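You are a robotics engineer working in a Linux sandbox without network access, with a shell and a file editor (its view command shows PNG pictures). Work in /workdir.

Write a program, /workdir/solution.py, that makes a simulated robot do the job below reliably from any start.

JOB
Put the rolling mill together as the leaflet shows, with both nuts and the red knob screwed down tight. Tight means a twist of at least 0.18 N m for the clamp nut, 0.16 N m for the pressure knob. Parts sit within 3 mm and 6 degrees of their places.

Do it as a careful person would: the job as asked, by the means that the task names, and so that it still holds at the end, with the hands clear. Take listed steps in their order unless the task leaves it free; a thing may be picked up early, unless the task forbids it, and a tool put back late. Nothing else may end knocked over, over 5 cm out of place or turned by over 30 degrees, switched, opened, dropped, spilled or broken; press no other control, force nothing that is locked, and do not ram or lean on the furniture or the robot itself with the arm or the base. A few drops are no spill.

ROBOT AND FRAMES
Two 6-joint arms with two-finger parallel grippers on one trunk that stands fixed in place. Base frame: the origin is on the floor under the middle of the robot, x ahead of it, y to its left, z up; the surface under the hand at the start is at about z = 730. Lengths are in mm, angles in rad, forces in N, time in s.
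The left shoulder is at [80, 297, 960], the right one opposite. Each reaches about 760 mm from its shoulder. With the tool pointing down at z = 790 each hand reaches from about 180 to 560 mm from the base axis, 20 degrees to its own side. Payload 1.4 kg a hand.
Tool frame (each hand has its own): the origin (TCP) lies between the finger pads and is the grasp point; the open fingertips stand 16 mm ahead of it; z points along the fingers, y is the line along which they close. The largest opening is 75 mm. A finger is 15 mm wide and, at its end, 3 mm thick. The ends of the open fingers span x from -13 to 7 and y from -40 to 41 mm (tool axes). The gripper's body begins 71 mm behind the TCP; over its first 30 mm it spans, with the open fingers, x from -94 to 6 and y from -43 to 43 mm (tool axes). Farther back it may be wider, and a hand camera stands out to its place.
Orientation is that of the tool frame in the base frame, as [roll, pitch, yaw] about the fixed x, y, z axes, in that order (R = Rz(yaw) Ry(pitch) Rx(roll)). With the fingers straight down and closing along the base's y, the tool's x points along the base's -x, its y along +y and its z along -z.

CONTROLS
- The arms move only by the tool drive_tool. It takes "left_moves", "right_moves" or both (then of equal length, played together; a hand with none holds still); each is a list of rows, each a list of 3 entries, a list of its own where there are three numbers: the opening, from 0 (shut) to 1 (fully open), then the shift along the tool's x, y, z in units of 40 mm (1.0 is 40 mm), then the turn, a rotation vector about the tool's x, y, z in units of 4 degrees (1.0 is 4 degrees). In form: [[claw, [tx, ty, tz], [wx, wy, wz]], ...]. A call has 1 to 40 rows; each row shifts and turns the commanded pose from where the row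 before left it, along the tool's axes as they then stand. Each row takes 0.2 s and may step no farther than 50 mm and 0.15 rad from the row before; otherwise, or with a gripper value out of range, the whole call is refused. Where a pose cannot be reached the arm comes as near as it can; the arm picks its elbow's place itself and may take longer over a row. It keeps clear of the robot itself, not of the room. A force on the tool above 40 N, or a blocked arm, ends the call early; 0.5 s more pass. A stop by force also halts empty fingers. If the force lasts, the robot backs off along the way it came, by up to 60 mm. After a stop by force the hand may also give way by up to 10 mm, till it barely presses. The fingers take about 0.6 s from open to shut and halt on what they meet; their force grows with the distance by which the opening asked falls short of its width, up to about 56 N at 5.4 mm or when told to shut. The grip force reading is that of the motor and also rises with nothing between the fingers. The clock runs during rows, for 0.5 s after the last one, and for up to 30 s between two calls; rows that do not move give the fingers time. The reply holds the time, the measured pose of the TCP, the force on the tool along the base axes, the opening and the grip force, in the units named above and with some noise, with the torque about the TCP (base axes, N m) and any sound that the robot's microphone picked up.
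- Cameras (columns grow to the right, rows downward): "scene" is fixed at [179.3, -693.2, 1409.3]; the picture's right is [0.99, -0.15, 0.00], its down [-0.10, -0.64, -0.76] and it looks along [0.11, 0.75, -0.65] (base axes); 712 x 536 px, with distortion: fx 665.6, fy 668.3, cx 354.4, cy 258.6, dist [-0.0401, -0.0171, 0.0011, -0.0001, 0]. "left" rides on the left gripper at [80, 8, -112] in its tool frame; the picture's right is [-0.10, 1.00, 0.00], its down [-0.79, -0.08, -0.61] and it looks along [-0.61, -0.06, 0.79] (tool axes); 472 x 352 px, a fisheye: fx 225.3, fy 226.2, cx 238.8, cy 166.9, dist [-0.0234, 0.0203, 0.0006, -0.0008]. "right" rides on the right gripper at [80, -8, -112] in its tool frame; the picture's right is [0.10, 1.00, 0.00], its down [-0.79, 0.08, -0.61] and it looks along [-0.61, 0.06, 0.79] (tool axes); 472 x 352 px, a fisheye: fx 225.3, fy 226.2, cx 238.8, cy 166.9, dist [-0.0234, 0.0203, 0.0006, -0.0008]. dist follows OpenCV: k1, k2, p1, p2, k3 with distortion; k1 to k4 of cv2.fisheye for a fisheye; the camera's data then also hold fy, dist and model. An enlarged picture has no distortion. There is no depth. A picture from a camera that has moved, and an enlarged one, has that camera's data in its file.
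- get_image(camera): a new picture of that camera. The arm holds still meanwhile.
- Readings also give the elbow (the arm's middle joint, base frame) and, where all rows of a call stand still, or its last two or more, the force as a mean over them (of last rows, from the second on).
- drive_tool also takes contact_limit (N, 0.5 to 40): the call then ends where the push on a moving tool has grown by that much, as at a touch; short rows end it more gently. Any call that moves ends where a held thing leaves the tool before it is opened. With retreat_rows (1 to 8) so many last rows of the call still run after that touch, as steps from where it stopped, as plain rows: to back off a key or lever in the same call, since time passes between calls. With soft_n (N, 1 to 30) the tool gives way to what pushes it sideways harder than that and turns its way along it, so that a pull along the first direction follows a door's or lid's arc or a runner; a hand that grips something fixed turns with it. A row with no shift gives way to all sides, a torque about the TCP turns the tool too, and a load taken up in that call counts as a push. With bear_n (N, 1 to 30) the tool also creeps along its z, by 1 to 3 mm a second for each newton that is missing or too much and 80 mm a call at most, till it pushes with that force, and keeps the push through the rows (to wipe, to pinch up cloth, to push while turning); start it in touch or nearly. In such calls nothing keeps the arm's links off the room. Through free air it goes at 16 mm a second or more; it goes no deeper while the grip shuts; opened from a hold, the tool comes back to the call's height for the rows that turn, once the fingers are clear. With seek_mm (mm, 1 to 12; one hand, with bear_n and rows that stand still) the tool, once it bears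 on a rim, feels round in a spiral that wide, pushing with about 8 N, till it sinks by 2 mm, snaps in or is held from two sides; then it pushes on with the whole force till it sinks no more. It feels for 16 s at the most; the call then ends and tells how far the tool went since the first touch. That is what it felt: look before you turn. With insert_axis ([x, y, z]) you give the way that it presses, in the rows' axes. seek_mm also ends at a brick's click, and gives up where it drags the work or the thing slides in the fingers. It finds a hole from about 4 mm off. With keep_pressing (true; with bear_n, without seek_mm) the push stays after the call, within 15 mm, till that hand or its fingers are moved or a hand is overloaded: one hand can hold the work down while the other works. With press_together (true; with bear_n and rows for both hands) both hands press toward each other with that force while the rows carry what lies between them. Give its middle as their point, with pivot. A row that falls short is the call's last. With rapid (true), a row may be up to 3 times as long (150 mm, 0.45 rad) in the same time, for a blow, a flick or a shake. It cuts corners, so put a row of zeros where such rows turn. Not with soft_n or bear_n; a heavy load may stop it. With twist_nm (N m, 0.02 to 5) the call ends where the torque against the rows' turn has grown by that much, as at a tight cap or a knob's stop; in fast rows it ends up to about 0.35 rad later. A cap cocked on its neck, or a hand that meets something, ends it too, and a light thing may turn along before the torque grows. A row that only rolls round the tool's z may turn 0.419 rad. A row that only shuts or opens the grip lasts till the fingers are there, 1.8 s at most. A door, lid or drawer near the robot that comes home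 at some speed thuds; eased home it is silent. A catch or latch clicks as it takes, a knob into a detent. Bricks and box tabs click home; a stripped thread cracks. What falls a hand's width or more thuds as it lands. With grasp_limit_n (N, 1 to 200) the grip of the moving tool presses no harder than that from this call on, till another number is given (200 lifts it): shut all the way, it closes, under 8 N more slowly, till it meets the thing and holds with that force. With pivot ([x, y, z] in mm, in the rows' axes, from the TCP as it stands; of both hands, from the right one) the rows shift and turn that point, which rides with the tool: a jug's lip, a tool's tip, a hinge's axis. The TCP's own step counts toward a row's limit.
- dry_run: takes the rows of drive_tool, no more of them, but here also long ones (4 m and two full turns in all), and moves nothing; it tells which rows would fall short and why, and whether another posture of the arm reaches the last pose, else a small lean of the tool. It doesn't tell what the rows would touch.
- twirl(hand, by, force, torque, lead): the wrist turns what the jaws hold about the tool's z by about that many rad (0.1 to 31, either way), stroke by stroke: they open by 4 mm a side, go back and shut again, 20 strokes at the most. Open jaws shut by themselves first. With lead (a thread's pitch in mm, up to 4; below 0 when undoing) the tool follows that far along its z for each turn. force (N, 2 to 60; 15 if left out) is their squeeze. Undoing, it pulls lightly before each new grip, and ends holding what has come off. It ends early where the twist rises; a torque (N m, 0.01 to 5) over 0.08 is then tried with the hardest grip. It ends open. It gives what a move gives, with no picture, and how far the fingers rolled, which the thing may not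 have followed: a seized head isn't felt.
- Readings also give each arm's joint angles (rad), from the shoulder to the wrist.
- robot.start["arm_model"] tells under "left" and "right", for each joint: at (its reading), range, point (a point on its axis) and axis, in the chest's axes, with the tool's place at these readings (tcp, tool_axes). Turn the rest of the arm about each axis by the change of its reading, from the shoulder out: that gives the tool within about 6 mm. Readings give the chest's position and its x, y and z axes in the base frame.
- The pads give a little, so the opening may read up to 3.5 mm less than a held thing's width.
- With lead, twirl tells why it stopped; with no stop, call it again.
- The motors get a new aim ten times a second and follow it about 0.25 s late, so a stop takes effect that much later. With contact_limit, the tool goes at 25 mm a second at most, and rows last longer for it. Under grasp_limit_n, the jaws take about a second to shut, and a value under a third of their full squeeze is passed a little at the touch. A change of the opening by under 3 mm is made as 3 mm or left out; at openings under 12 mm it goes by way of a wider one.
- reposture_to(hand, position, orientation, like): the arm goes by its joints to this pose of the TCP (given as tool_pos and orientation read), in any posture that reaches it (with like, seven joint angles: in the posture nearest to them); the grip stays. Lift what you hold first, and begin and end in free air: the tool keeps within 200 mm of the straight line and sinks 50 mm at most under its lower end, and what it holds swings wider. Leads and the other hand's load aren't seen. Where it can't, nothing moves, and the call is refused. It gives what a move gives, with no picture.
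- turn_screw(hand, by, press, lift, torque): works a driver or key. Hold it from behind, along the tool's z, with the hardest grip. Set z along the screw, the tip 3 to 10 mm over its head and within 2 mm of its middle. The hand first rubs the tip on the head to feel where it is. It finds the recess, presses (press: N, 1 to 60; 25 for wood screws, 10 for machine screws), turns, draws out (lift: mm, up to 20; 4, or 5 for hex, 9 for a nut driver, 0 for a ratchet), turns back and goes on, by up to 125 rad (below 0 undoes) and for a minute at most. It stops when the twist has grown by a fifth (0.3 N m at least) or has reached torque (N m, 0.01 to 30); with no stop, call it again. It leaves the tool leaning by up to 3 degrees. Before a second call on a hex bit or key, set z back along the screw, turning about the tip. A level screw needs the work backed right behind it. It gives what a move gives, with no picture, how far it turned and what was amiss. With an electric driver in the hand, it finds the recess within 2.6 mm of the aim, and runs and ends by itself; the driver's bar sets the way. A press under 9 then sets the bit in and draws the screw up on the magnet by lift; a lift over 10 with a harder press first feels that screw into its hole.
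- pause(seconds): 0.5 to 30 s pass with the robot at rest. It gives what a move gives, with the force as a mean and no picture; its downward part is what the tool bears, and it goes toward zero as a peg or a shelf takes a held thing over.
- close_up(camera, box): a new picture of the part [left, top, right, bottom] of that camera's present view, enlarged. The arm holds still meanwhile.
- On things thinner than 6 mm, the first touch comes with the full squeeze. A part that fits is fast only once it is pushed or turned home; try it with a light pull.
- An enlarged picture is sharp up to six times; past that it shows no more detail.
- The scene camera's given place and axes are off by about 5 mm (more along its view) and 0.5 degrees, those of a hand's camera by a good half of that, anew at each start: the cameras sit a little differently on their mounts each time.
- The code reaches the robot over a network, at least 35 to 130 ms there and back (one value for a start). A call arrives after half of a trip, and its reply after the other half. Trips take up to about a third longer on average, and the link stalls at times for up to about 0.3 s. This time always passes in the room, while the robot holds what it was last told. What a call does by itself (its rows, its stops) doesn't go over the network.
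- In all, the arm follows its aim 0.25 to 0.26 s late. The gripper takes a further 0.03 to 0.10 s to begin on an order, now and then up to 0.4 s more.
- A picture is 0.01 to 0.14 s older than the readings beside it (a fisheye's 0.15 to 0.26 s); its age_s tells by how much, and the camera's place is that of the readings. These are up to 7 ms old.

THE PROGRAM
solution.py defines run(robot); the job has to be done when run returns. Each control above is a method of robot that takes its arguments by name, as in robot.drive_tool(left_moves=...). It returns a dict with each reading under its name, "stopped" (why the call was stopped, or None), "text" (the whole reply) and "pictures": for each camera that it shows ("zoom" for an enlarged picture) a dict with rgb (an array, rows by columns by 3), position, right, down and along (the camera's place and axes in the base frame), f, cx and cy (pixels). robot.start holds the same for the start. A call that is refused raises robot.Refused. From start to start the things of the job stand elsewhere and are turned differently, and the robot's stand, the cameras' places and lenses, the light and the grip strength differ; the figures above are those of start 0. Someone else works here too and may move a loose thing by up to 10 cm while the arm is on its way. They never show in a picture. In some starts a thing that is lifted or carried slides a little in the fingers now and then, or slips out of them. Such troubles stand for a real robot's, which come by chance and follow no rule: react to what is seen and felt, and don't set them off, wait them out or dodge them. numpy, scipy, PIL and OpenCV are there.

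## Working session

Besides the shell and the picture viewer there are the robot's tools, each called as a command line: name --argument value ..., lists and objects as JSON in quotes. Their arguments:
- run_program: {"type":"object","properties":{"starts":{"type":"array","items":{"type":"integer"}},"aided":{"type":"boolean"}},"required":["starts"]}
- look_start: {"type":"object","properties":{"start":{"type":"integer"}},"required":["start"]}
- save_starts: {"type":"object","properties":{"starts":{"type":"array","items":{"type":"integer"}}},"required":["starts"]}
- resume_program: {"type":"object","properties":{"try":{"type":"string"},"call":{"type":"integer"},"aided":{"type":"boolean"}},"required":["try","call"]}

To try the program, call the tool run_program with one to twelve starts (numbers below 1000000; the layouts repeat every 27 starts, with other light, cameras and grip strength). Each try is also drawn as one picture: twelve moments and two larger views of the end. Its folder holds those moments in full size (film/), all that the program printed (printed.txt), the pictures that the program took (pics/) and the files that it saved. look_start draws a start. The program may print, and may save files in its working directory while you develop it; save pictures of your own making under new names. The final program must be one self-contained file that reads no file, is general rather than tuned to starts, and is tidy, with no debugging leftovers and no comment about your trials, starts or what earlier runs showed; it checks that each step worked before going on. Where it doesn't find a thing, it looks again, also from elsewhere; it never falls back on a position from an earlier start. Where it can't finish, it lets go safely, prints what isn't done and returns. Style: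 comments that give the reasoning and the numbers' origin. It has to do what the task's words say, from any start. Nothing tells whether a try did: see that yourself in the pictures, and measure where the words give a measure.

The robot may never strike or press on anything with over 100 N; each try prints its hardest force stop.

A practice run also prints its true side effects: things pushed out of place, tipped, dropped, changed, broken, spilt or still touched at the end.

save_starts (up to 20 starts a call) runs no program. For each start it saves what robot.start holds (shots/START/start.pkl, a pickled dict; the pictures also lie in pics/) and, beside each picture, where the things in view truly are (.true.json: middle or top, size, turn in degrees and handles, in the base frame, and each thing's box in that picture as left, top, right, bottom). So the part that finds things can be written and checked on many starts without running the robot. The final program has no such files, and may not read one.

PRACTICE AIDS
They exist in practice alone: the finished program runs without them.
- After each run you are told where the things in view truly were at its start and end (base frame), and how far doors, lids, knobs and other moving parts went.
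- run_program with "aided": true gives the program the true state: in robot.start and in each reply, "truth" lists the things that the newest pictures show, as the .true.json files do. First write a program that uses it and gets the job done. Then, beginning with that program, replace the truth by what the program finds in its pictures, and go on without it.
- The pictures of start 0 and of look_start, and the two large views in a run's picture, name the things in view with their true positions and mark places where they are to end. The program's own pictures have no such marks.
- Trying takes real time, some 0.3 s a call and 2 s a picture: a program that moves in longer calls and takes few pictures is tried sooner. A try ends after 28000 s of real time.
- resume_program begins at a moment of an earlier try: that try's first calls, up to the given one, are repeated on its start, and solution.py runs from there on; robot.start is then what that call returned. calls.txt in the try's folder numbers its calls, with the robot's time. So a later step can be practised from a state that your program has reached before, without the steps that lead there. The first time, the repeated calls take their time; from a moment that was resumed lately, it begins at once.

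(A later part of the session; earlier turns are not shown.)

```bash
cd /workdir && sed -n 75,165p src/c_parts.py; cat src/d_robot.py
```

```text
def bridge_shape():
    holes = [circle(6.3, 5 * Z, Z)] + [circle(4.3, (-s * 21.25, s * 44, 5), Z) for s in BOTH]
    return Shape([box(-29, 29, -53, 53, -5, 5)], holes, step=2)


def nut_shape():
    pieces = [lathe([(11.13, -3.44), (12.09, -2.48), (12.09, 6.63), (11.13, 7.59)]), lathe([(7.49, -7.59), (7.49, -3.44)])]
    return Shape(pieces, [circle(3.7, s * 7.59 * Z, s * Z) for s in BOTH], step=1.2)


def knob_shape():
    return Shape([lathe([(16, 11.7), (18, 13.7), (18, 24.85), (15.35, 26.55)], sides=8),
                  lathe([(6.05, -10.4), (6.05, 11.7)], sides=18), lathe([(9, -14.55), (9, -10.4)], sides=18),
                  lathe([(3.75, -26.75), (4.95, -25.55), (4.95, -14.55)], sides=18)])


HALF_TURN = rot_z(180)


class Kind:
    """A sort of part.  downs are the ways it can lie, spans (direction, width) the ways it can be gripped;
    a flip about z, or any turn about an axis, may leave it looking the same.  It is only set down in the first
    steady ways of lying, and grips are tried grip_step degrees apart."""

    def __init__(self, name, shape, colour, grams, downs, spans, flip=True, axis=None, steady=9, grip_step=15):
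        self.steady, self.grip_step = steady, grip_step
        self.name, self.shape, self.colour, self.grams, self.spans, self.axis = name, shape, colour, grams, spans, axis
        self.flips = [np.eye(3), HALF_TURN] if flip else [np.eye(3)]
        spins = [np.eye(3)] if axis is None else [rot(axis * a) for a in np.radians(range(0, 360, 15))]
        self.twins = np.array([pose(flip @ spin) for flip in self.flips for spin in spins])
        self.rests = [self.resting(swing(down, -Z)) for down in downs]

    def resting(self, R, at=(0, 0, 0)):
        """The pose with this orientation whose lowest point is level with a place."""
        return pose(R, np.asarray(at) - Z * (self.shape.hull @ R[2]).min())

    def slants(self, T, degrees):
        """Poses on the mat that are tipped from T toward either end of each of the part's axes."""
        hinges = [np.cross(Z, axis) for axis in T[:3, :3].T if abs(axis[2]) < 0.9]
        return [self.resting(rot(unit(hinge) * math.radians(s * degrees)) @ T[:3, :3], T[:3, 3] * [1, 1, 0])
                for hinge in hinges for s in BOTH]

    def nearest(self, T, reference):
        """Of the poses that look the same as T, the one that is turned least from the reference."""
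        R = nearest_rotation(reference[:3, :3])
        options = [T[:3, :3] @ F for F in self.flips]
        if self.axis is not None:
            options = [swing(R @ self.axis, option @ self.axis) @ R for option in options]
        return pose(max(options, key=lambda option: (option * R).sum()), T[:3, 3])

    def gap(self, T, reference):
        return gap(self.nearest(T, reference), reference)

    def period(self, rest):
        """Degrees of turn about the upright after which a lying part looks the same."""
        return next(p for p in (1, 180, 360) if self.gap(pose(rot_z(p)) @ rest, rest)[1] < 0.1 or p == 360)

    def lies(self):
        """Every way of lying on a level top, in steps that move no corner by more than 5 mm."""
        found = []
        for rest in self.rests:
            period = self.period(rest)
            steps = math.ceil(math.radians(period) * self.shape.radius / 5)
            found += [pose(rot_z(period * k / steps)) @ rest for k in range(steps)]
        return found


def block_kind(name, height, grams):
    return Kind(name, block_shape(height), 'yellow', grams, (-Z, Z, Y, X), [(Y, 24.1), (X, 35.8), (Z, height)])


SHORT_BLOCK, TALL_BLOCK = block_kind('short bearing block', 19, 125), block_kind('tall bearing block', 34, 210)
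PLAIN_ROLLER = Kind('plain roller', roller_shape(BOTH), 'grey', 560, [-Z], [(X, 34)], axis=Y)
DIMPLED_ROLLER = Kind('dimpled roller', roller_shape([-1]), 'dark', 570, [-Z], [(X, 34)], flip=False, axis=Y)
YOKE = Kind('pressure yoke', yoke_shape(), 'grey', 480, (-Z, Z, X, Y), [(X, 25.8), (Z, 26)])
GEAR = Kind('steel gear', gear_shape(), 'grey', 100, (-Z, Y), [(X, 37.2), (Y, 14.1)], axis=Y)
GUARD = Kind('gear guard', guard_shape(), 'yellow', 60, (-Z, -Y, Y, X, Z), [(X, 51.8), (Y, 28)], flip=False)
WHEEL = Kind('hand wheel', wheel_shape(), 'dark', 150, (Y, -Z), [(X, 70.8), (Y, 10.2)], axis=Y, steady=1)
# Between the mill and the robot there may be room for the hand within only 10 degrees.
REST = Kind('feed rest', rest_shape(), 'grey', 130, (-Z, Z, (1, 0, -0.22), (0, 1, -0.43)), [(Y, 55.8), (X, 33.8)], grip_step=7.5)
BRIDGE = Kind('bridge plate', bridge_shape(), 'green', 480, [-Z], [(X, 58)])
NUT = Kind('clamp nut', nut_shape(), 'grey', 40, (-Z, Z, X, (1, 0, 1), (1, 0, -1)), [(X, 24.2), (Z, 15.2)],
           flip=False, axis=Z, steady=3)
KNOB = Kind('pressure knob', knob_shape(), 'red', 60, ((0.883, 0.366, -0.293), Z), [(X, 36)], flip=False, axis=Z)
# The middle of the head that is turned, and the squeeze (N) under which the pads slip on it at about 0.5 N m.
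NUT.head, NUT.squeeze, KNOB.head, KNOB.squeeze = 3.0, 200, 19.5, 200
NUT.pitch, KNOB.pitch, TURNS = 1.0, 1.5, 6.2      # mm a turn, and turns from where a thread catches to where it is tight


class Seat:


# ----------------------------------------------------------------------------------------------
# The arms.  Joints are [yaw, shoulder, elbow, wrist pitch, wrist swing, roll]; lengths and limits
# are those of robot.start["arm_model"].
# ----------------------------------------------------------------------------------------------

LIMITS = np.array([[-2.0, -1.536, 0.35, -1.536, -1.536, -2.059], [2.0, 2.059, 3.054, 1.536, 1.536, 2.059]])
UPPER_ARM, FOREARM, FOREARM_BEND, WRIST_LINK = 264.0, math.hypot(245, 60), math.atan2(60, 245), 74.1
WRIST_TO_TCP = np.array([44, 0, 166.3])
DOWN = np.diag([-1.0, 1.0, -1.0])
FULL_OPENING = 75.0
# How far each moving joint trails its command (rad), measured by driving it to and fro.
FRICTION = np.array([7.5, 21.5, 16.5, 11.5, 11, 12]) * 1e-3
# The middle of that band lies this far from the command when the hand is empty.
EMPTY_SAG = np.array([0, -1.5, -3.5, 0, 0, 0]) * 1e-3
# Newton metres that bend each joint by a radian: they give the sag under a load.
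SPRING = np.array([80, 80, 80, 10, 10, 10])
# The beam that both arms stand on, and the pole behind it, in the base frame.
BENCH = Shape([box(-80, 162, -442, 442, 798, 862), box(-80, 0, -40, 40, 862, 2000)], step=900)


def turns_about(axis, angle):
    R = np.zeros(np.shape(angle) + (3, 3))
    i, j = (axis + 1) % 3, (axis + 2) % 3
    R[..., axis, axis] = 1
    R[..., i, i] = R[..., j, j] = np.cos(angle)
    R[..., j, i], R[..., i, j] = np.sin(angle), -np.sin(angle)
    return R


def forward(q, side):
    """Tool poses for joint angles (one set or many), and the elbow, wrist pitch axis and wrist."""
    yaw, shoulder, elbow, pitch, sway, roll = np.moveaxis(np.asarray(q), -1, 0)
    fore, tilt = shoulder + elbow - FOREARM_BEND, shoulder + elbow + pitch - np.pi
    out = np.cumsum([20 + UPPER_ARM * np.sin(shoulder), FOREARM * np.sin(fore), -WRIST_LINK * np.sin(tilt)], 0)
    up = np.cumsum([960 + UPPER_ARM * np.cos(shoulder), FOREARM * np.cos(fore), -WRIST_LINK * np.cos(tilt)], 0)
    places = np.stack([60 + out * np.cos(yaw), 300 * side + out * np.sin(yaw), up], -1)
    T = np.zeros(np.shape(yaw) + (4, 4))
    T[..., :3, :3] = turns_about(2, yaw) @ turns_about(1, tilt) @ turns_about(0, sway) @ turns_about(2, roll) @ DOWN
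    T[..., :3, 3], T[..., 3, 3] = places[2] + T[..., :3, :3] @ WRIST_TO_TCP, 1
    return T, places


def backward(T, side):
    """Joint angles, elbow up, for tool poses (one or many); where the arm is too short, the elbow is past its limit."""
    wrist = T[..., :3, 3] - T[..., :3, :3] @ WRIST_TO_TCP - [60, 300 * side, 960]
    yaw = np.arctan2(wrist[..., 1], wrist[..., 0])
    M = turns_about(2, -yaw) @ T[..., :3, :3] @ DOWN
    tilt = np.arctan2(M[..., 0, 2], M[..., 2, 2])
    out = np.hypot(wrist[..., 0], wrist[..., 1]) - 20 + WRIST_LINK * np.sin(tilt)
    up = wrist[..., 2] + WRIST_LINK * np.cos(tilt)
    bend = np.arccos(np.clip((out ** 2 + up ** 2 - UPPER_ARM ** 2 - FOREARM ** 2) / (2 * UPPER_ARM * FOREARM), -1, 1))
    shoulder = np.arctan2(out, up) - np.arctan2(FOREARM * np.sin(bend), UPPER_ARM + FOREARM * np.cos(bend))
    pitch = (tilt - shoulder - bend - FOREARM_BEND) % (2 * np.pi) - np.pi
    return np.stack([yaw, shoulder, bend + FOREARM_BEND, pitch, -np.arcsin(np.clip(M[..., 1, 2], -1, 1)),
                     np.arctan2(M[..., 1, 0], M[..., 1, 1])], -1)


def joint_room(q):
    """Least distance (rad) of any joint from its limits."""
    return np.minimum(q - LIMITS[0], LIMITS[1] - q).min(-1)


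# ----------------------------------------------------------------------------------------------
# The gripper, in its tool frame, measured from close-up pictures.  A finger is a wedge; each row
# below is a cut through it: z, least x, most x, inner face and back (from the middle of the pad).
# ----------------------------------------------------------------------------------------------

FINGER_CUTS = np.array([(16, -3, 4.9, -0.3, 2.3), (14.7, -5.3, 6.5, -0.2, 2.8), (-5, -23.2, 6.5, 0.7, 5.8),
                        (-18, -34.5, 6.5, 1.3, 9.4), (-30, -44.7, 6.5, 1.8, 14.7), (-45, -62.7, 6.5, 2.5, 21),
                        (-55, -94, 6.5, 3, 24.2), (-63, -94, 6.5, 3.3, 24.2)])
GRIPPER_BODY = Shape([box(-94, 6, -43, 43, -101, -71), box(-90, 8, -38, 38, -71, -62)], step=50)


def finger_pieces(side, opening=0.0):
    cuts = [box(x0, x1, side * (y0 + opening / 2), side * (y1 + opening / 2), z, z) for z, x0, x1, y0, y1 in FINGER_CUTS]
    return [np.vstack(cuts[:3])] + [np.vstack(cuts[k:k + 2]) for k in range(2, len(cuts) - 1)]


def finger_cut(z):
    return [np.interp(z, FINGER_CUTS[::-1, 0], FINGER_CUTS[::-1, k]) for k in range(1, 5)]


def gripper_skin():
    """Balls (x, y, z, radius, side of the finger they move with) that cover the gripper and its camera."""
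    balls = []
    for z in np.r_[16, 14.7, 11:-20:-4, -24:-63:-6.5]:
        x0, x1, y0, y1 = finger_cut(z)
        across = np.linspace(x0, x1, 2 + int((x1 - x0) / (4 if z > -20 else 7)))
        rim = [(x, y) for x in across for y in (y0, y1)] + [(x, (y0 + y1) / 2) for x in (x0, x1) if y1 - y0 > 8]
        balls += [(x, s * y, z, 0, s) for x, y in rim for s in BOTH]
    balls += [(x, y, -66, 6, 0) for x in np.linspace(-87, 2, 9) for y in np.linspace(-36, 36, 7)]
    balls += [(x, y, -87, 14, 0) for x in np.linspace(-82, -6, 5) for y in (-31, -10, 10, 31)]
    balls += [(-44, 0, z, 33, 0) for z in (-115, -135, -155)]
    balls += [(x, 0, -122, 10, 0) for x in np.arange(-5, 70, 12)] + [(84, y, -118, 22, 0) for y in (-7, 7)]
    return np.array(balls, float)


FINGERS = {side: Shape(finger_pieces(side), step=50) for side in BOTH}
SKIN = gripper_skin()


def gripper_balls(opening):
    return SKIN[:, :3] + np.outer(SKIN[:, 4], Y * opening / 2), SKIN[:, 3]


class Setback(Exception):
    """Something did not go as planned; the step is thought over and tried again."""


class Arm:
    """One arm with its camera.  Poses are in the mill's frame, joint angles are as the motors read them."""

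    def __init__(self, robot, name):
        self.robot, self.name, self.side = robot, name, 1 if name == 'left' else -1
        self.note(robot.start)
        self.aim, self.aim_known = self.reading, True       # rows build on the commanded pose
        self.lens = robot.start['pictures'][name]
        self.given_mount = inv(self.reading) @ camera_pose(self.lens)
        self.base, self.offsets, self.mount = np.eye(4), np.zeros(6), self.given_mount
        self.asked_opening, self.sag = FULL_OPENING, EMPTY_SAG
        self.held, self.way_out, self.partner = None, [], None

    def note(self, reply):
        roll, pitch, yaw = reply[self.name + '_orientation']
        self.reading = pose(rot(Z * yaw) @ rot(Y * pitch) @ rot(X * roll), reply[self.name + '_tool_pos'])
        self.q = backward(self.reading, self.side)
        self.opening, self.reply = reply[self.name + '_width'], reply

    def tool(self, q=None):
        return self.base @ forward((self.q if q is None else q) + self.offsets, self.side)[0]

    def reach(self, T):
        return backward(inv(self.base) @ T, self.side) - self.offsets

    def link_balls(self, q):
        """Centres and radii of balls that cover the upper arm, the forearm and the wrist."""
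        elbow, pitch, wrist = forward(q + self.offsets, self.side)[1]
        shoulder = np.array([60, 300 * self.side, 960])
        back = unit((wrist - shoulder) * [1, 1, 0])
        back -= (back @ (pitch - wrist)) * (pitch - wrist) / WRIST_LINK ** 2
        centres = np.vstack([np.linspace(shoulder, elbow, 5)[1:], np.linspace(elbow, pitch, 7)[1:],
                             wrist + np.outer([0, 45], unit(back))])
        return apply(self.base, centres), np.array([50, 50, 50, 65, 60, 50, 45, 45, 45, 48, 40, 38])

    def own_clearance(self, q, opening):
        """Gap between the hand and what the robot keeps it out of, as dry_run shows it: the bench, and 65 mm round
        the arm's foot and upper arm.  It reckons with a stouter gripper body, and with the command, which leads by some mm."""
        (T, joints), (centres, radii) = forward(q, self.side), gripper_balls(opening)
        centres, radii = apply(T, np.vstack([centres, (-88, 0, -87), (0, 0, -87)])), np.r_[radii, 22, 22]
        shoulder = np.array([60, 300 * self.side, 960])
        spine = [*np.linspace(shoulder - 100 * Z, shoulder, 4), *np.linspace(shoulder, joints[0], 8)]
        return (np.minimum(cdist(centres, spine).min(1) - 65, BENCH.distance(centres) - 8) - radii).min()

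    # -- moving

    def drive(self, commands, **options):
        """Sends joint commands, one for each 0.2 s.  The robot rounds rows to two decimals; so does this."""
        rows = []
        for goal in forward(np.array(commands), self.side)[0]:
            distance, angle = gap(self.aim, goal)
            for left in range(max(1, math.ceil(distance / 48), math.ceil(angle / 8.2)), 0, -1):
                step = inv(self.aim) @ between(self.aim, goal, 1 / left)
                shift, turn = np.round(step[:3, 3] / 40, 2), np.round(np.degrees(rotvec(step[:3, :3])) / 4, 2)
                self.aim = self.aim @ pose(rot(np.radians(4 * turn)), 40 * shift)
                rows.append([self.asked_opening / FULL_OPENING, shift.tolist(), turn.tolist()])
        for first in range(0, len(rows), 40):
            self.note(self.robot.drive_tool(**{self.name + '_moves': rows[first:first + 40]}, **options))
            if self.reply['stopped'] or 'out of reach' in self.reply['text']:
                # A call that is cut short leaves both arms' commands near their readings, but not just on them.
                for arm in (self.partner, self):
                    arm.note(self.reply)
                    arm.aim, arm.aim_known = arm.reading, False
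                raise Setback(f'the {self.name} arm was stopped: {self.reply["stopped"] or "out of reach"}')

    def regain_aim(self):
        """In free air: a move to a pose given outright makes the commanded pose known again."""
        if not self.aim_known:
            self.partner.drive([self.partner.q])            # so it is no matter whether its command is reset as well
            T = forward(np.clip(self.q + self.lead(self.q), LIMITS[0] + 0.02, LIMITS[1] - 0.02), self.side)[0]
            angles = [math.atan2(T[2, 1], T[2, 2]), -math.asin(T[2, 0]), math.atan2(T[1, 0], T[0, 0])]
            self.note(self.robot.reposture_to(hand=self.name, position=T[:3, 3].tolist(), orientation=angles,
                                              like=self.reply[self.name + '_joint angles']))
            self.aim, self.aim_known = T, True

    def follow(self, path, rest=3, **options):
        """Runs along joint angles; each joint's command leads by what its friction holds it back.

        The wrist takes about a second to catch up, so some rows of rest follow before anything is looked at."""
        path = np.vstack([self.q, path])
        k = np.arange(1, len(path))
        trend = path[np.minimum(k + 1, len(path) - 1)] - path[np.maximum(k - 3, 0)]
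        commands = path[1:] + [self.lead(q) for q in path[1:]] + FRICTION * np.clip(trend / 0.004, -1, 1)
        self.drive(np.clip([*commands, *[commands[-1]] * rest], LIMITS[0] + 0.005, LIMITS[1] - 0.005), **options)

    def twist(self, path, torque):
        """Runs along joint angles with a turning thing in the hand; True if that stopped it with this torque."""
        try:
            self.follow(path, 0, twist_nm=torque)
        except Setback as stop:
            if 'torque grew' not in str(stop):
                raise
        return bool(self.reply['stopped'])

    def line(self, goal, step=8.0, partly=False):
        """Joint angles along the straight way to a tool pose, step mm (or step / 3 degrees) apart."""
        start = self.tool()
        distance, angle = gap(start, goal)
        n = max(2, math.ceil(max(distance, 3 * angle) / step))
        path = np.vstack([self.q, self.reach(np.array([between(start, goal, k / n) for k in range(1, n + 1)]))])
        possible = np.cumprod((joint_room(path[1:]) > -0.02) & (abs(np.diff(path, axis=0)).max(1) < 0.5)).sum()
        if possible < n and not partly:
            raise Setback(f'the {self.name} arm cannot follow a straight line there')
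        return path[1:possible + 1] if possible else path[:1]

    def glide(self, goal, step=8.0, rest=3):
        self.follow(self.line(goal, step), rest)

    def settle(self, goal, swings=6, size=1.8):
        """Comes to rest within about 1 mm of a pose, where plain moves stick up to 10 mm off.

        The joints swing about the goal with fading strokes, so friction cannot hold them to one side.
        What error stays is sag, and is allowed for from then on."""
        q = self.shake(goal, swings, size)
        note('SAG', self.name, self.held and self.held.kind.name, (q * 1000).round().tolist(), ((self.lead(q) + q - self.q) * 1000).round(1).tolist())
        self.sag = np.clip(self.sag + (0.7 if joint_distance(q, self.q) > 5 else 0.3) * (q - self.q), -0.03, 0.03)

    def shake(self, goal, swings=5, size=1.8):
        q, n = self.line(goal)[-1], 4 * swings
        wave = np.r_[0, np.linspace(size, 0.7, n) * np.sin(np.arange(1, n + 1) * np.pi / 2), 0]
        # Neighbouring joints swing against each other, which keeps the tool's own swing small.
        self.drive(q + self.lead(q) + np.outer(wave, FRICTION * [1, 1, -1, -1, -1, 1]))
        return q

    def jaws(self, opening, rows=4, **options):
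        """Sets the opening (mm) with the arm at rest and its springs slack."""
        self.asked_opening = float(np.clip(opening, 0, FULL_OPENING))
        self.sag = EMPTY_SAG
        self.drive([self.q + self.sag] * rows, **options)

    def lead(self, q):
        """How far the command must lead the joints against their sag and the weight of what is held."""
        if self.held is None:
            return self.sag
        height = (self.tool(q + np.vstack([np.zeros(6), 1e-4 * np.eye(6)])) @ self.held.grip)[:, 2, 3]
        return self.sag + (height[1:] - height[0]) / 1e-4 * 9.81e-6 * self.held.kind.grams / SPRING

    # -- seeing

    def camera(self, q=None):
        return self.tool(q) @ self.mount

    def blockers(self, T=None):
        T = self.tool() if T is None else T
        return [(GRIPPER_BODY, T)] + [(FINGERS[s], T @ pose(p=Y * s * self.opening / 2)) for s in BOTH]

    def fisheye(self, points, q=None):
        """Where points fall in the camera's plain picture (its small distortion does not matter here)."""
        x = apply(inv(self.camera(q)), points)
        sideways = norm(x[:, :2], axis=1, keepdims=True) + 1e-9
        return self.lens['f'] * np.arctan2(sideways, x[:, 2:]) * x[:, :2] / sideways + [self.lens['cx'], self.lens['cy']]

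    def look(self, points, widest=300):
        """An enlarged picture that just holds the points."""
        pixels = self.fisheye(np.asarray(points))
        size = np.array(self.lens['rgb'].shape[1::-1])
        low, high = np.clip(pixels.min(0), 0, size - 1), np.clip(pixels.max(0), 0, size - 1)
        half = np.clip((high - low) / 2, 30, widest / 2)
        middle = np.clip((low + high) / 2, half, size - 1 - half)
        corners = np.r_[middle - half, middle + half].round().astype(int).tolist()
        picture = self.robot.close_up(camera=self.name, box=corners)['pictures']['zoom']
        view = View(picture)
        view.q, view.opening = backward(view.T @ inv(self.given_mount), self.side), self.opening
        self.q = view.q
        self.place_view(view)
        return view

    def place_view(self, view):
        """Gives a view the pose that the present calibration says it was taken from."""
        T = self.tool(view.q)
        view.T = T @ self.mount
        view.blockers = [(GRIPPER_BODY, T)] + [(FINGERS[s], T @ pose(p=Y * s * view.opening / 2)) for s in BOTH]
```

```bash
cd /workdir && cat src/e_room.py src/f_find.py
```

```text
# ----------------------------------------------------------------------------------------------
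# What is in the way, and ways round it.
# ----------------------------------------------------------------------------------------------

TABLE_Z = -9.0                                    # the mat is 9 mm thick


def mat_shape():
    """The mat that the frame is fixed on, with its label and the wooden nests that the parts came in."""
    pieces = [box(-158, 154.8, -351.3, 325, TABLE_Z, 0), box(108.7, 137.3, -311.3, -282.7, 0, 13)]
    pieces += [box(x + s * 12.1, x + s * 15.9, 198, 249.6, 0, 8) for x in (-43.3, -111.2) for s in BOTH]
    for x, y, a, b, height, thick in ((112.7, 213, 29.1, 11.2, 7, 5.5), (112.4, 137.9, 13.7, 13.7, 15.5, 7.5),
                                      (48.8, -172, 20.5, 12.7, 4.3, 4.6), (48.8, -232, 20.5, 12.7, 4.3, 4.6),
                                      (51, -302, 32.9, 20.7, 5, 5.3)):
        pieces += walls(x - a, x + a, y - b, y + b, 0, height, thick)
    label = np.array([[-155, 243, 0], [-141, 243, 0], [-141, 315, 0], [-155, 315, 0]], float)
    return Shape(pieces, [(label, Z), circle(6, (123, -297, 13), Z)], step=4)


MAT = mat_shape()
TABLE = Shape([box(-205, 600, -540, 590, -60, TABLE_Z)], step=500)
WALL = Shape([box(-900, 900, 585, 700, -800, 900)], step=900)
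# An A3 card that leans back at 60 degrees; the origin is in the middle of its foot.
LEAFLET = Shape([prism([(0, 0), (148.5, 257), (151, 255.5), (3, 0)], -210, 210)], step=6)
# Millimetres that the hand travels, at most, for one radian of each joint.
LEVERS = np.array([520, 520, 420, 260, 200, 110])


class Obstacles:
    def __init__(self, things, balls=None):
        self.things = [(shape, inv(T)) for shape, T in things]
        corners = [apply(T, shape.hull) for shape, T in things]
        self.low, self.high = np.array([c.min(0) for c in corners]), np.array([c.max(0) for c in corners])
        self.balls = balls

    def clearance(self, centres, radii=0.0, cap=30.0):
        """Least gap (mm, up to cap) between a set of balls and the obstacles."""
        radii = np.broadcast_to(radii, len(centres))
        low, high = (centres - radii[:, None]).min(0), (centres + radii[:, None]).max(0)
        apart = np.maximum(self.low - high, low - self.high).max(1)
        for k in np.argsort(apart):
            if apart[k] >= cap:
                break
            shape, back = self.things[k]
            local = apply(back, centres)
            near = np.maximum(shape.low - local, local - shape.high).max(1) - radii < cap
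            if near.any():
                cap = min(cap, float((shape.distance(local[near]) - radii[near]).min()))
        if self.balls is not None:
            others, sizes = self.balls
            near = np.maximum(others - high, low - others).max(1) - sizes < cap
            if near.any():
                cap = min(cap, (cdist(centres, others[near]) - radii[:, None] - sizes[near]).min())
        return cap

    def arm_clearance(self, arm, q, opening, load=None, cap=30.0):
        """Least gap for the whole arm at joint angles q; load is points that ride in the tool frame."""
        T = arm.tool(q)
        centres, radii = gripper_balls(opening)
        cap = self.clearance(apply(T, centres), radii, cap)
        if q[2] > 1.9 or abs(q[0]) > 0.6:           # only then can the hand be near the robot itself
            cap = min(cap, arm.own_clearance(q, opening))
        if load is not None:
            cap = self.clearance(apply(T, load), cap=cap)
        return self.clearance(*arm.link_balls(q), cap)


def joint_distance(a, b):
    return norm((np.asarray(a) - b) * LEVERS, axis=-1)


def runway(arm, q, clearance, margin=24.0):
    """Joint angles along a straight run that leads from a cramped pose out into the open."""
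    T, room = arm.tool(q), clearance(q)
    best = (room, [q])
    for way in (Z, -T[:3, 2], unit(1.01 * Z - T[:3, 2]), *(unit(Z + side) for side in (X, -X, Y, -Y))):
        path = [q]
        while best[0] < margin and len(path) < 16:
            path = path + [arm.reach(shifted(T, 8 * len(path) * way))]
            now = clearance(path[-1]) if joint_room(path[-1]) > 0.02 else -np.inf
            if now < min(room - 1, 8):
                break
            if now > best[0] + 1:
                best = (now, path)
    return best[1]


def find_way(start, goal, clearance, margin=24.0):
    """Corners of a free way through joint space: straight if that will do, else by two random trees."""
    ends = [(q, clearance(q) - 1.5) for q in (start, goal)]

    def free(a, b):
        length, done = joint_distance(a, b) + 1e-9, 0.0
        while done < length:
            q = a + (b - a) * done / length
            # The margin shrinks near the ends, which may be close to things.
            spare = clearance(q) - min(margin, *(room + 0.15 * joint_distance(q, end) for end, room in ends))
            if spare < 0:
                return False
            done += 10 + 0.7 * spare
        return True

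    if free(start, goal):
        return [start, goal]
    rng = np.random.default_rng(0)
    trees = [[[start]], [[goal]]]
    for turn in range(600):
        margin = min(margin, 38 - turn / 20)        # better a narrow way than none
        grown, other = trees[turn % 2], trees[1 - turn % 2]
        # Mostly draw near the direct way, and leaning toward a raised hand.
        spread = min(1.0, 0.25 + turn / 150)
        target = start + (goal - start) * rng.random() + spread * rng.normal([0, -0.5, 0, 0, 0, 0], 0.6)
        target = np.clip(target, LIMITS[0] + 0.05, LIMITS[1] - 0.05)
        branch = min(grown, key=lambda b: joint_distance(b[-1], target))
        tip = branch[-1] + (target - branch[-1]) * min(1, rng.uniform(50, 200) / joint_distance(branch[-1], target))
        if free(branch[-1], tip):
            grown.append(branch + [tip])
            meet = min(other, key=lambda b: joint_distance(b[-1], tip))
            if free(tip, meet[-1]):
                way = (grown[-1] + meet[::-1])[::-1 if turn % 2 else 1]
                short = [0]
                while short[-1] < len(way) - 1:
                    i = short[-1]
                    short.append(next(j for j in range(len(way) - 1, i, -1) if j == i + 1 or free(way[i], way[j])))
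                return [way[i] for i in short]
    raise Setback('no free way was found')


def paced(way, speed):
    """Joint angles along a way, at most speed mm a row, easing in and out of every corner."""
    path = []
    for a, b in zip(way, way[1:]):
        n = math.ceil(joint_distance(a, b) / speed) + 2
        pace = np.minimum(1, 0.4 * np.minimum(np.arange(n) + 1, n - np.arange(n)))
        path += list(a + np.outer(np.cumsum(pace) / pace.sum(), b - a))


# ----------------------------------------------------------------------------------------------
# Finding parts: edges that nothing known accounts for mark the places worth trying, every way of
# lying is tried there, and the poses that account for the most edge length win.
# ----------------------------------------------------------------------------------------------

FRAME = frame_shape()
# From above the bridge plate hides nearly all of the frame, but the studs hold it to within half a mm.
BRIDGED_FRAME = Shape(FRAME.pieces + [piece + BRIDGE_HEIGHT * Z for piece in BRIDGE.shape.pieces],
                      FRAME.lines + [(loop + BRIDGE_HEIGHT * Z, normal) for loop, normal in BRIDGE.shape.lines], step=2.5)
HERE = np.eye(4)
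FIXTURES = Shape(MAT.pieces + FRAME.pieces, MAT.lines + FRAME.lines, step=4)
# The share of a wrongly placed outline that finds some edge all the same.
CHANCE = 0.35
# A guess gains 1 for each mm of edge that it explains, and this for each square mm of its colour.
AREA_WORTH = 0.1
# It is plain if some view shows it whole and its edges fit far better than by chance.
Guess = collections.namedtuple('Guess', 'kind T match gain plain')


def ground_level(point):
    return 0.0 if (point[:2] > MAT.low[:2]).all() and (point[:2] < MAT.high[:2]).all() else TABLE_Z


def grounded(shape, T):
    """A pose that was seen to float or sink by a few mm, put on the mat or the table."""
    lowest = apply(T, shape.hull)[:, 2].min()
    return shifted(T, ((0 if lowest > TABLE_Z / 2 else TABLE_Z) - lowest) * Z) if lowest < 4 else T


def register(view):
    """Corrects a view's pose, good to about 3 mm as it comes, by the mat and the frame where it shows them."""
    if edge_match(FIXTURES, HERE, view)[1] > 300:
        T = slide_into_place(FIXTURES, HERE, view, 7, rolls=(-1, 0, 1))[0]
        T = fit(FIXTURES, T, [view], stiffness(3, 0.5), (3, 1.5), expected=HERE, limit=800)[0]
        if edge_match(FIXTURES, T, view)[0] > 0.4:
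            view.move(inv(T))


def silhouette(view, pieces, T=HERE, grow=0):
    mask = np.zeros(view.size[::-1], np.uint8)
    for piece in pieces:
        points = apply(T, piece)
        points = points[(points - view.T[:3, 3]) @ view.T[:3, 2] > 5]
        if len(points):
            cv2.fillConvexPoly(mask, cv2.convexHull((8 * view.project(points)).round().astype(np.int32)), 1, shift=3)
    return grown(mask, grow)


def grown(mask, pixels):
    disc = cv2.getStructuringElement(cv2.MORPH_ELLIPSE, (2 * round(abs(pixels)) + 1,) * 2)
    return (cv2.dilate if pixels > 0 else cv2.erode)(mask.astype(np.uint8), disc) > 0


def weigh_pixels(view, known):
    """Maps, one for each colour of part, from 1 (such a part is here) to -1 (none is), 0 where it cannot be told.

    Bare ground is a wide smooth stretch with the tint of the table or the mat.  Tints are logs of
    red over green and green over blue; the limits come from pictures of the parts and the ground."""
    x, y, _ = np.moveaxis(view.on_level(np.stack(np.meshgrid(*map(np.arange, view.size)), -1), TABLE_Z), -1, 0)
    scale = view.scale(view.on_level(view.size / 2, 0))
    usable = (x > TABLE.low[0] + 8) & (x < 400) & (y > TABLE.low[1] + 8) & (y < TABLE.high[1] - 40)
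    for shape, T in view.blockers + known:
        usable &= ~silhouette(view, shape.pieces, T, 2 + scale)
    red, green, blue = np.moveaxis(np.log(cv2.GaussianBlur(view.rgb.astype(np.float32), (0, 0), 1.2) + 8), -1, 0)
    on_mat, frame = silhouette(view, MAT.pieces[:1]), silhouette(view, FRAME.pieces, grow=2 * scale)
    tones = np.array([red - green, green - blue, green])
    as_table = tones - on_mat * np.float32([0.16, 0.05, -0.6])[:, None, None]
    plain = usable & ~frame & (abs(as_table[0] - 0.1) < 0.15) & (abs(as_table[1] - 0.17) < 0.15)
    usual = np.median(as_table[:, plain], 1) if plain.sum() > 2000 else np.array([0.1, 0.17, 5.1])
    warm, yellow, bright = tones - usual[:, None, None]
    tinted = dict(red=warm > 0.5, yellow=(yellow > 0.28) & (warm <= 0.5), green=(warm < -0.17) & (yellow > warm + 0.08))
    cloth = grown((yellow < -0.3) & (warm < -0.1), 1.5 * scale)
    unlike = as_table - usual[:, None, None]
    odd = (np.hypot(unlike[0], 0.7 * unlike[1]) > 0.11) & (on_mat | (red < math.log(250)))
    odd |= (unlike[1] < -0.05) & (unlike[2] < -0.35)         # shadows are dark as well, but no bluer than the ground
    smooth = (np.sqrt(cv2.blur(sum(g * g for g in view.slopes).mean(2), (3, 3))) < 0.016) & ~odd
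    _, labels, stats, _ = cv2.connectedComponentsWithStats(smooth.astype(np.uint8), connectivity=4)
    ground = grown(smooth & (stats[labels, cv2.CC_STAT_AREA] > (42 * scale) ** 2), 2) & ~odd
    ground |= cloth | frame & tinted['green']
    # Shadows, steel that mirrors the ground, and whatever is seen at the nests or the mat's rim are doubtful.
    rim = grown(on_mat, 3 * scale) & ~grown(on_mat, -3 * scale)
    nests = silhouette(view, MAT.pieces[1:] + [MAT.lines[0][0]], grow=2 * scale)
    tinted['yellow'] &= ~nests | (yellow > 0.45)
    grey = np.where(nests | rim | frame, 0.1, np.where(odd & (unlike[0] < 0), 1, 0.4))
    # Brass shines white in places, and most of the knob is steel.
    shares = dict(grey=1, dark=np.where(bright < -0.68, 1.4, 0.6), red=1, yellow=0.3, green=0)
    view.evidence = dict(usable=usable, head=tinted['red'] & usable)
    for colour, share in shares.items():
        chance = grey * share
        for other, mask in tinted.items():
            chance = np.where(mask, 1 if other == colour else -0.3 if other == 'yellow' else -1, chance)
        view.evidence[colour] = np.where(ground, -1, chance) * usable
    view.evidence = {name: image.astype(np.float32) for name, image in view.evidence.items()}


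def look_up(view, image, points):
    pixel = view.project(points).astype(np.float32)
    return cv2.remap(image, pixel, None, cv2.INTER_NEAREST)


def likely_places(views, colour):
    """Places on the table, at least 15 mm apart, where the views show something of a colour."""
    grid = np.stack(np.meshgrid(np.arange(-200, 400, 4.0), np.arange(-540, 560, 4.0), [10], indexing='ij'), -1)[:, :, 0]
    total = count = 0
    for view in views:
        shown = view.evidence['head' if colour == 'red' else colour]
        blurred = cv2.GaussianBlur(np.maximum(shown, 0), (0, 0), 5 * view.scale(view.on_level(view.size / 2, 0)))
        total, count = total + look_up(view, blurred, grid), count + look_up(view, view.evidence['usable'], grid)
    density, places = total / np.maximum(count, 1), []
    while density.max() > (0.24 if colour == 'grey' else 0.35):
        places.append(grid[np.unravel_index(density.argmax(), density.shape)])
        density[norm(grid - places[-1], axis=2) < 15] = 0
    return places


def best_lies(kind, place, view, reach, lies=None, count=3):
    """Tries every way of lying within reach (mm) of a place: the best poses, each with its gain."""
    eye, scale = view.T[:3, 3], view.scale(place)
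    cell = max(2, round(1.6 * scale))
    n = math.ceil(reach * scale / cell)
    pad = n + math.ceil(2 * kind.shape.radius * scale / cell) + 2
    corner = np.round(view.project(place) / cell).astype(int) - pad
    areas = view.evidence[kind.colour][::cell, ::cell]
    whole = np.concatenate([direction_maps(view, cell)[:, :len(areas), :areas.shape[1]] - CHANCE - 0.1, areas[None]])
    maps = np.zeros((len(whole), 2 * pad + 1, 2 * pad + 1), np.float32)
    (u0, v0), (u1, v1) = np.maximum(corner, 0), np.minimum(corner + 2 * pad + 1, areas.shape[::-1])
    maps[:, v0 - corner[1]:v1 - corner[1], u0 - corner[0]:u1 - corner[0]] = whole[:, v0:v1, u0:u1]
    windows = np.lib.stride_tricks.sliding_window_view(maps, (2 * n + 1, 2 * n + 1), (1, 2))
    results = []
    for lie in kind.lies if lies is None else lies:
        T = shifted(lie, [*(place - lie[:3, :3] @ kind.shape.middle)[:2], ground_level(place)])
        points, length, area = kind.shape.sketch(unit(eye - T[:3, 3]) @ T[:3, :3])
        pixel, ahead, inner = np.split(view.project(apply(T, points)), 3)
        way = ahead - pixel
        k = np.round(np.arctan2(way[:, 0], -way[:, 1]) * DIRECTIONS / np.pi).astype(int) % DIRECTIONS
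        u, v = np.clip(np.round(np.array([pixel, inner]) / cell).astype(int) - corner - n, 0, 2 * (pad - n)).T
        gain = length * windows[k, v[:, 0], u[:, 0]].mean(0) + area * AREA_WORTH * windows[-1, v[:, 1], u[:, 1]].mean(0)
        i, j = np.unravel_index(gain.argmax(), gain.shape)
        results.append((gain[i, j], T, (np.array([j, i]) - n) * cell))
    best = []
    for gain, T, step in sorted(results, key=lambda r: -r[0])[:count]:
        centre = apply(T, kind.shape.middle)
        best.append((gain, shifted(T, view.on_level(view.project(centre) + step, centre[2]) - centre)))
    return best


def coverage(view, shape, T):
    """Share of a shape that a view shows."""
    return view.shows(apply(T, shape.skin[::len(shape.skin) // 30])).mean()


def as_seen(shape, T, view):
    """A pose as it shows in a view whose own pose may be a few mm off."""
    return fit(shape, (slide_into_place(shape, T, view, 4) or [T])[0], [view], stiffness(2, 1), (1.5, 1), limit=120)[0]


def right_way_round(kind, T, views, trust=0.0):
    """The guard has the same outline end for end.  Which end is open is told by the mm of edge that are
    found, less those that are missed; the pose given has a start of trust mm."""
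    if kind is not GUARD:
        return T
    poses = [T, T @ pose(rot_y(180))]
    seen = np.array([[edge_match(kind.shape, as_seen(kind.shape, U, view), view, 0.4, once=True) for view in views] for U in poses])
    return poses[np.argmax(((2 * seen[..., 0] - 1) * seen[..., 1]).sum(1) + [trust, 0])]


def judge(kind, T, views):
    """How well a pose explains the views."""
    rows = []
    for view in views:
        own = as_seen(kind.shape, T, view)
        match, length = edge_match(kind.shape, own, view, 0.6)
        area = view.evidence[kind.colour][silhouette(view, kind.shape.pieces, own)].sum() / view.scale(T[:3, 3]) ** 2
        rows.append((match, length + 1e-6, (match - CHANCE) * length + area * AREA_WORTH, coverage(view, kind.shape, own)))
    match, length, gain, shown = np.array(rows).T
    match = np.average(match, weights=length)
    return Guess(kind, T, match, gain.sum() / np.maximum(shown, 0.5).sum(), shown.max() > 0.85 and match > telling_match(kind) + 0.12)


def search(views, kinds, known, wanted=lambda place: True, believed=()):
    """Poses of loose parts of these kinds (each listed as often as it may occur) among known things."""
    for view in views:
        weigh_pixels(view, known)
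    places = {colour: list(filter(wanted, likely_places(views, colour))) for colour in {kind.colour for kind in kinds}}
    guesses = [judge(part.kind, merge(part.kind, part.T, views), views) for part in believed]
    for kind in dict.fromkeys(kinds):
        reach, tried, rough, taken = 10 + 0.4 * kind.shape.radius, [], [], []
        for place in places[kind.colour]:
            if all(norm(place - other) > 0.8 * reach for other in tried):
                tried.append(place)
                ring = lathe([(kind.shape.radius, 10)], at=place, sides=12)
                ranked = sorted(views, key=lambda v: norm(v.project(place) - v.size / 2) / 2000 - v.shows(ring).mean())
                for view in ranked[:2]:
                    if view.shows(place[None])[0]:
                        rough += [(*found, view) for found in best_lies(kind, place, view, reach)]
        for gain, T, source in sorted(rough, key=lambda r: -r[0]):
            if len(taken) == min(8, 2 * len(views)) + 6 * kinds.count(kind) or gain < -20:
                break
            if all(max(np.divide(kind.gap(T, other), (6, 25))) > 1 for other in taken):
                taken.append(T)
                shares = np.array([coverage(view, kind.shape, T) for view in views])
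                good = [views[k] for k in np.argsort(-shares)[:3] if shares[k] >= 0.6 * shares.max()]
                T = fit(kind.shape, T, [source], stiffness([8, 8, 3], 12), (3, 2, 1.2), limit=120)[0]
                both = fit(kind.shape, T, good, stiffness(8, 15), (4, 3, 2), limit=120)[0]
                guesses.append(max((judge(kind, U, good) for U in (T, both)), key=lambda guess: guess.gain))
    # Steel may mirror the ground so well that its edges alone have to tell.
    return winners([guess for guess in guesses if guess.match > 0.4 and guess.gain > 25 or guess.plain], kinds)


def telling_match(kind):
    """The smaller a part, the better its outline fits by chance: up to 0.6 for a nut, where a true one gets 0.75."""
    return 0.42 + 3.2 / kind.shape.radius


def winners(guesses, kinds):
    """The best guesses that neither overlap nor outnumber the parts that there are."""
    found, ranked = [], sorted(guesses, key=lambda guess: -guess.gain)
    # What is seen plainly comes first, so that it does not lose its name to something that is half out of sight.
    plain = [guess for k, guess in enumerate(ranked) if guess.plain and all(overlap(guess, other) < 0.45 for other in ranked[:k])]
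    for guess in plain + ranked:
        spare = kinds.count(guess.kind) > sum(other.kind is guess.kind for other in found)
        if spare and all(overlap(guess, other) < 0.45 for other in found):
            found.append(guess)
    return found


def merge(kind, T, views):
    """Fits each view by itself and averages them, allowing 1.2 mm and 0.4 degrees for the view's own pose."""
    for reaches in ((3, 2, 1), (1.5, 0.7)):
        total, pull = 0, 0
        for view in views:
            own = (slide_into_place(kind.shape, T, view, 5) or [T])[0]
            own, information = fit(kind.shape, own, [view], stiffness(6, 10), reaches, limit=250)
            information = np.linalg.inv(np.linalg.inv(information) + np.linalg.inv(stiffness(1.2, 0.4)))
            total, pull = total + information, pull + information @ offset(own, T)
        T = nudged(T, np.linalg.solve(total, pull))
    return T


def refine(guess, views):
    """A part may lean on the mat's rim or on a nest: tries leaning poses near a guess, and keeps the best."""
    kind, centre = guess.kind, apply(guess.T, guess.kind.shape.middle)
    leans = [rot_z(way) @ rot_x(lean) @ rot_z(turn - way) @ guess.T[:3, :3]
             for lean in (12, 25) for way in range(0, 360, 45) for turn in (-8, 0, 8)]
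    tries = [T for view in views for _, T in best_lies(kind, centre, view, 9, [kind.resting(R) for R in leans], 2)]
    best = max((judge(kind, merge(kind, T, views), views) for T in [guess.T] + tries), key=lambda guess: guess.gain)
    return best._replace(T=right_way_round(kind, best.T, views))


def overlap(a, b):
    """How much of the smaller of two parts the other covers from above.  Unlike colours are not mixed up."""
    if {a.kind.colour, b.kind.colour} == {'yellow', 'green'}:
        return 0.0
    outlines = [cv2.convexHull(apply(p.T, p.kind.shape.hull)[:, :2].astype(np.float32)) for p in (a, b)]
    return cv2.intersectConvexConvex(*outlines)[0] / min(map(cv2.contourArea, outlines))


def follow_up(view, shape, T, prior, reach, tries=()):
    """Fits a shape that is within reach (mm) of where it is expected: its pose, match and edge length in sight."""
    starts = [T, *tries] + [U for start in (T, *tries) for U in slide_into_place(shape, start, view, reach, count=2)]
    fits = [fit(shape, U, [view], prior, (2.5, 1.5, 0.8), expected=T, limit=150)[0] for U in starts]
    fits = [U for k, U in enumerate(fits) if all(max(gap(U, other)) > 0.3 for other in fits[:k])]
    match, length = np.array([edge_match(shape, U, view, 0.4, once=True) for U in fits]).T
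    gain = (match - CHANCE) * length / (length.max() + 1) - [0.004 * offset(U, T) @ prior @ offset(U, T) for U in fits]
    best = fits[gain.argmax()]
    best = fit(shape, best, [view], prior, (0.8, 0.5), expected=T, limit=600)[0]
    return best, *edge_match(shape, best, view, 0.4)


def find_leaflet(views):
    """The card stands behind the mat: bare table just outside its foot and sides, none just inside."""
    up = np.array([0.5, 0, 0.866])
    inside = np.array([6 * up + y * Y for y in np.linspace(-200, 200, 30)]
                      + [h * up + s * 205 * Y for h in range(10, 80, 10) for s in BOTH])
    outside = np.where(abs(inside[:, 1:2]) > 202, inside * [0, 1.07, 0] - 5 * X, inside * Y - 7 * X)
    feet = np.array([(x, y, TABLE_Z) for x in range(170, 350, 4) for y in range(-120, 120, 4)])
    for view in views:
        weigh_pixels(view, [])
    best = (-np.inf, None)
    for yaw in range(-24, 25, 2):
        score = 0
        for view in views:
            bare = np.where(view.evidence['green'] == -1, 1, -view.evidence['usable']).astype(np.float32)
            for sign, points in ((-1, inside), (1, outside)):
                score = score + sign * look_up(view, bare, feet[:, None] + points @ rot_z(yaw).T).sum(1)
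        best = max(best, (score.max(), pose(rot_z(yaw), feet[score.argmax()])), key=lambda b: b[0])
    return fit(LEAFLET, best[1], views, stiffness([4, 4, 0.1], [0.01, 0.01, 1]), (4, 2))[0]
```

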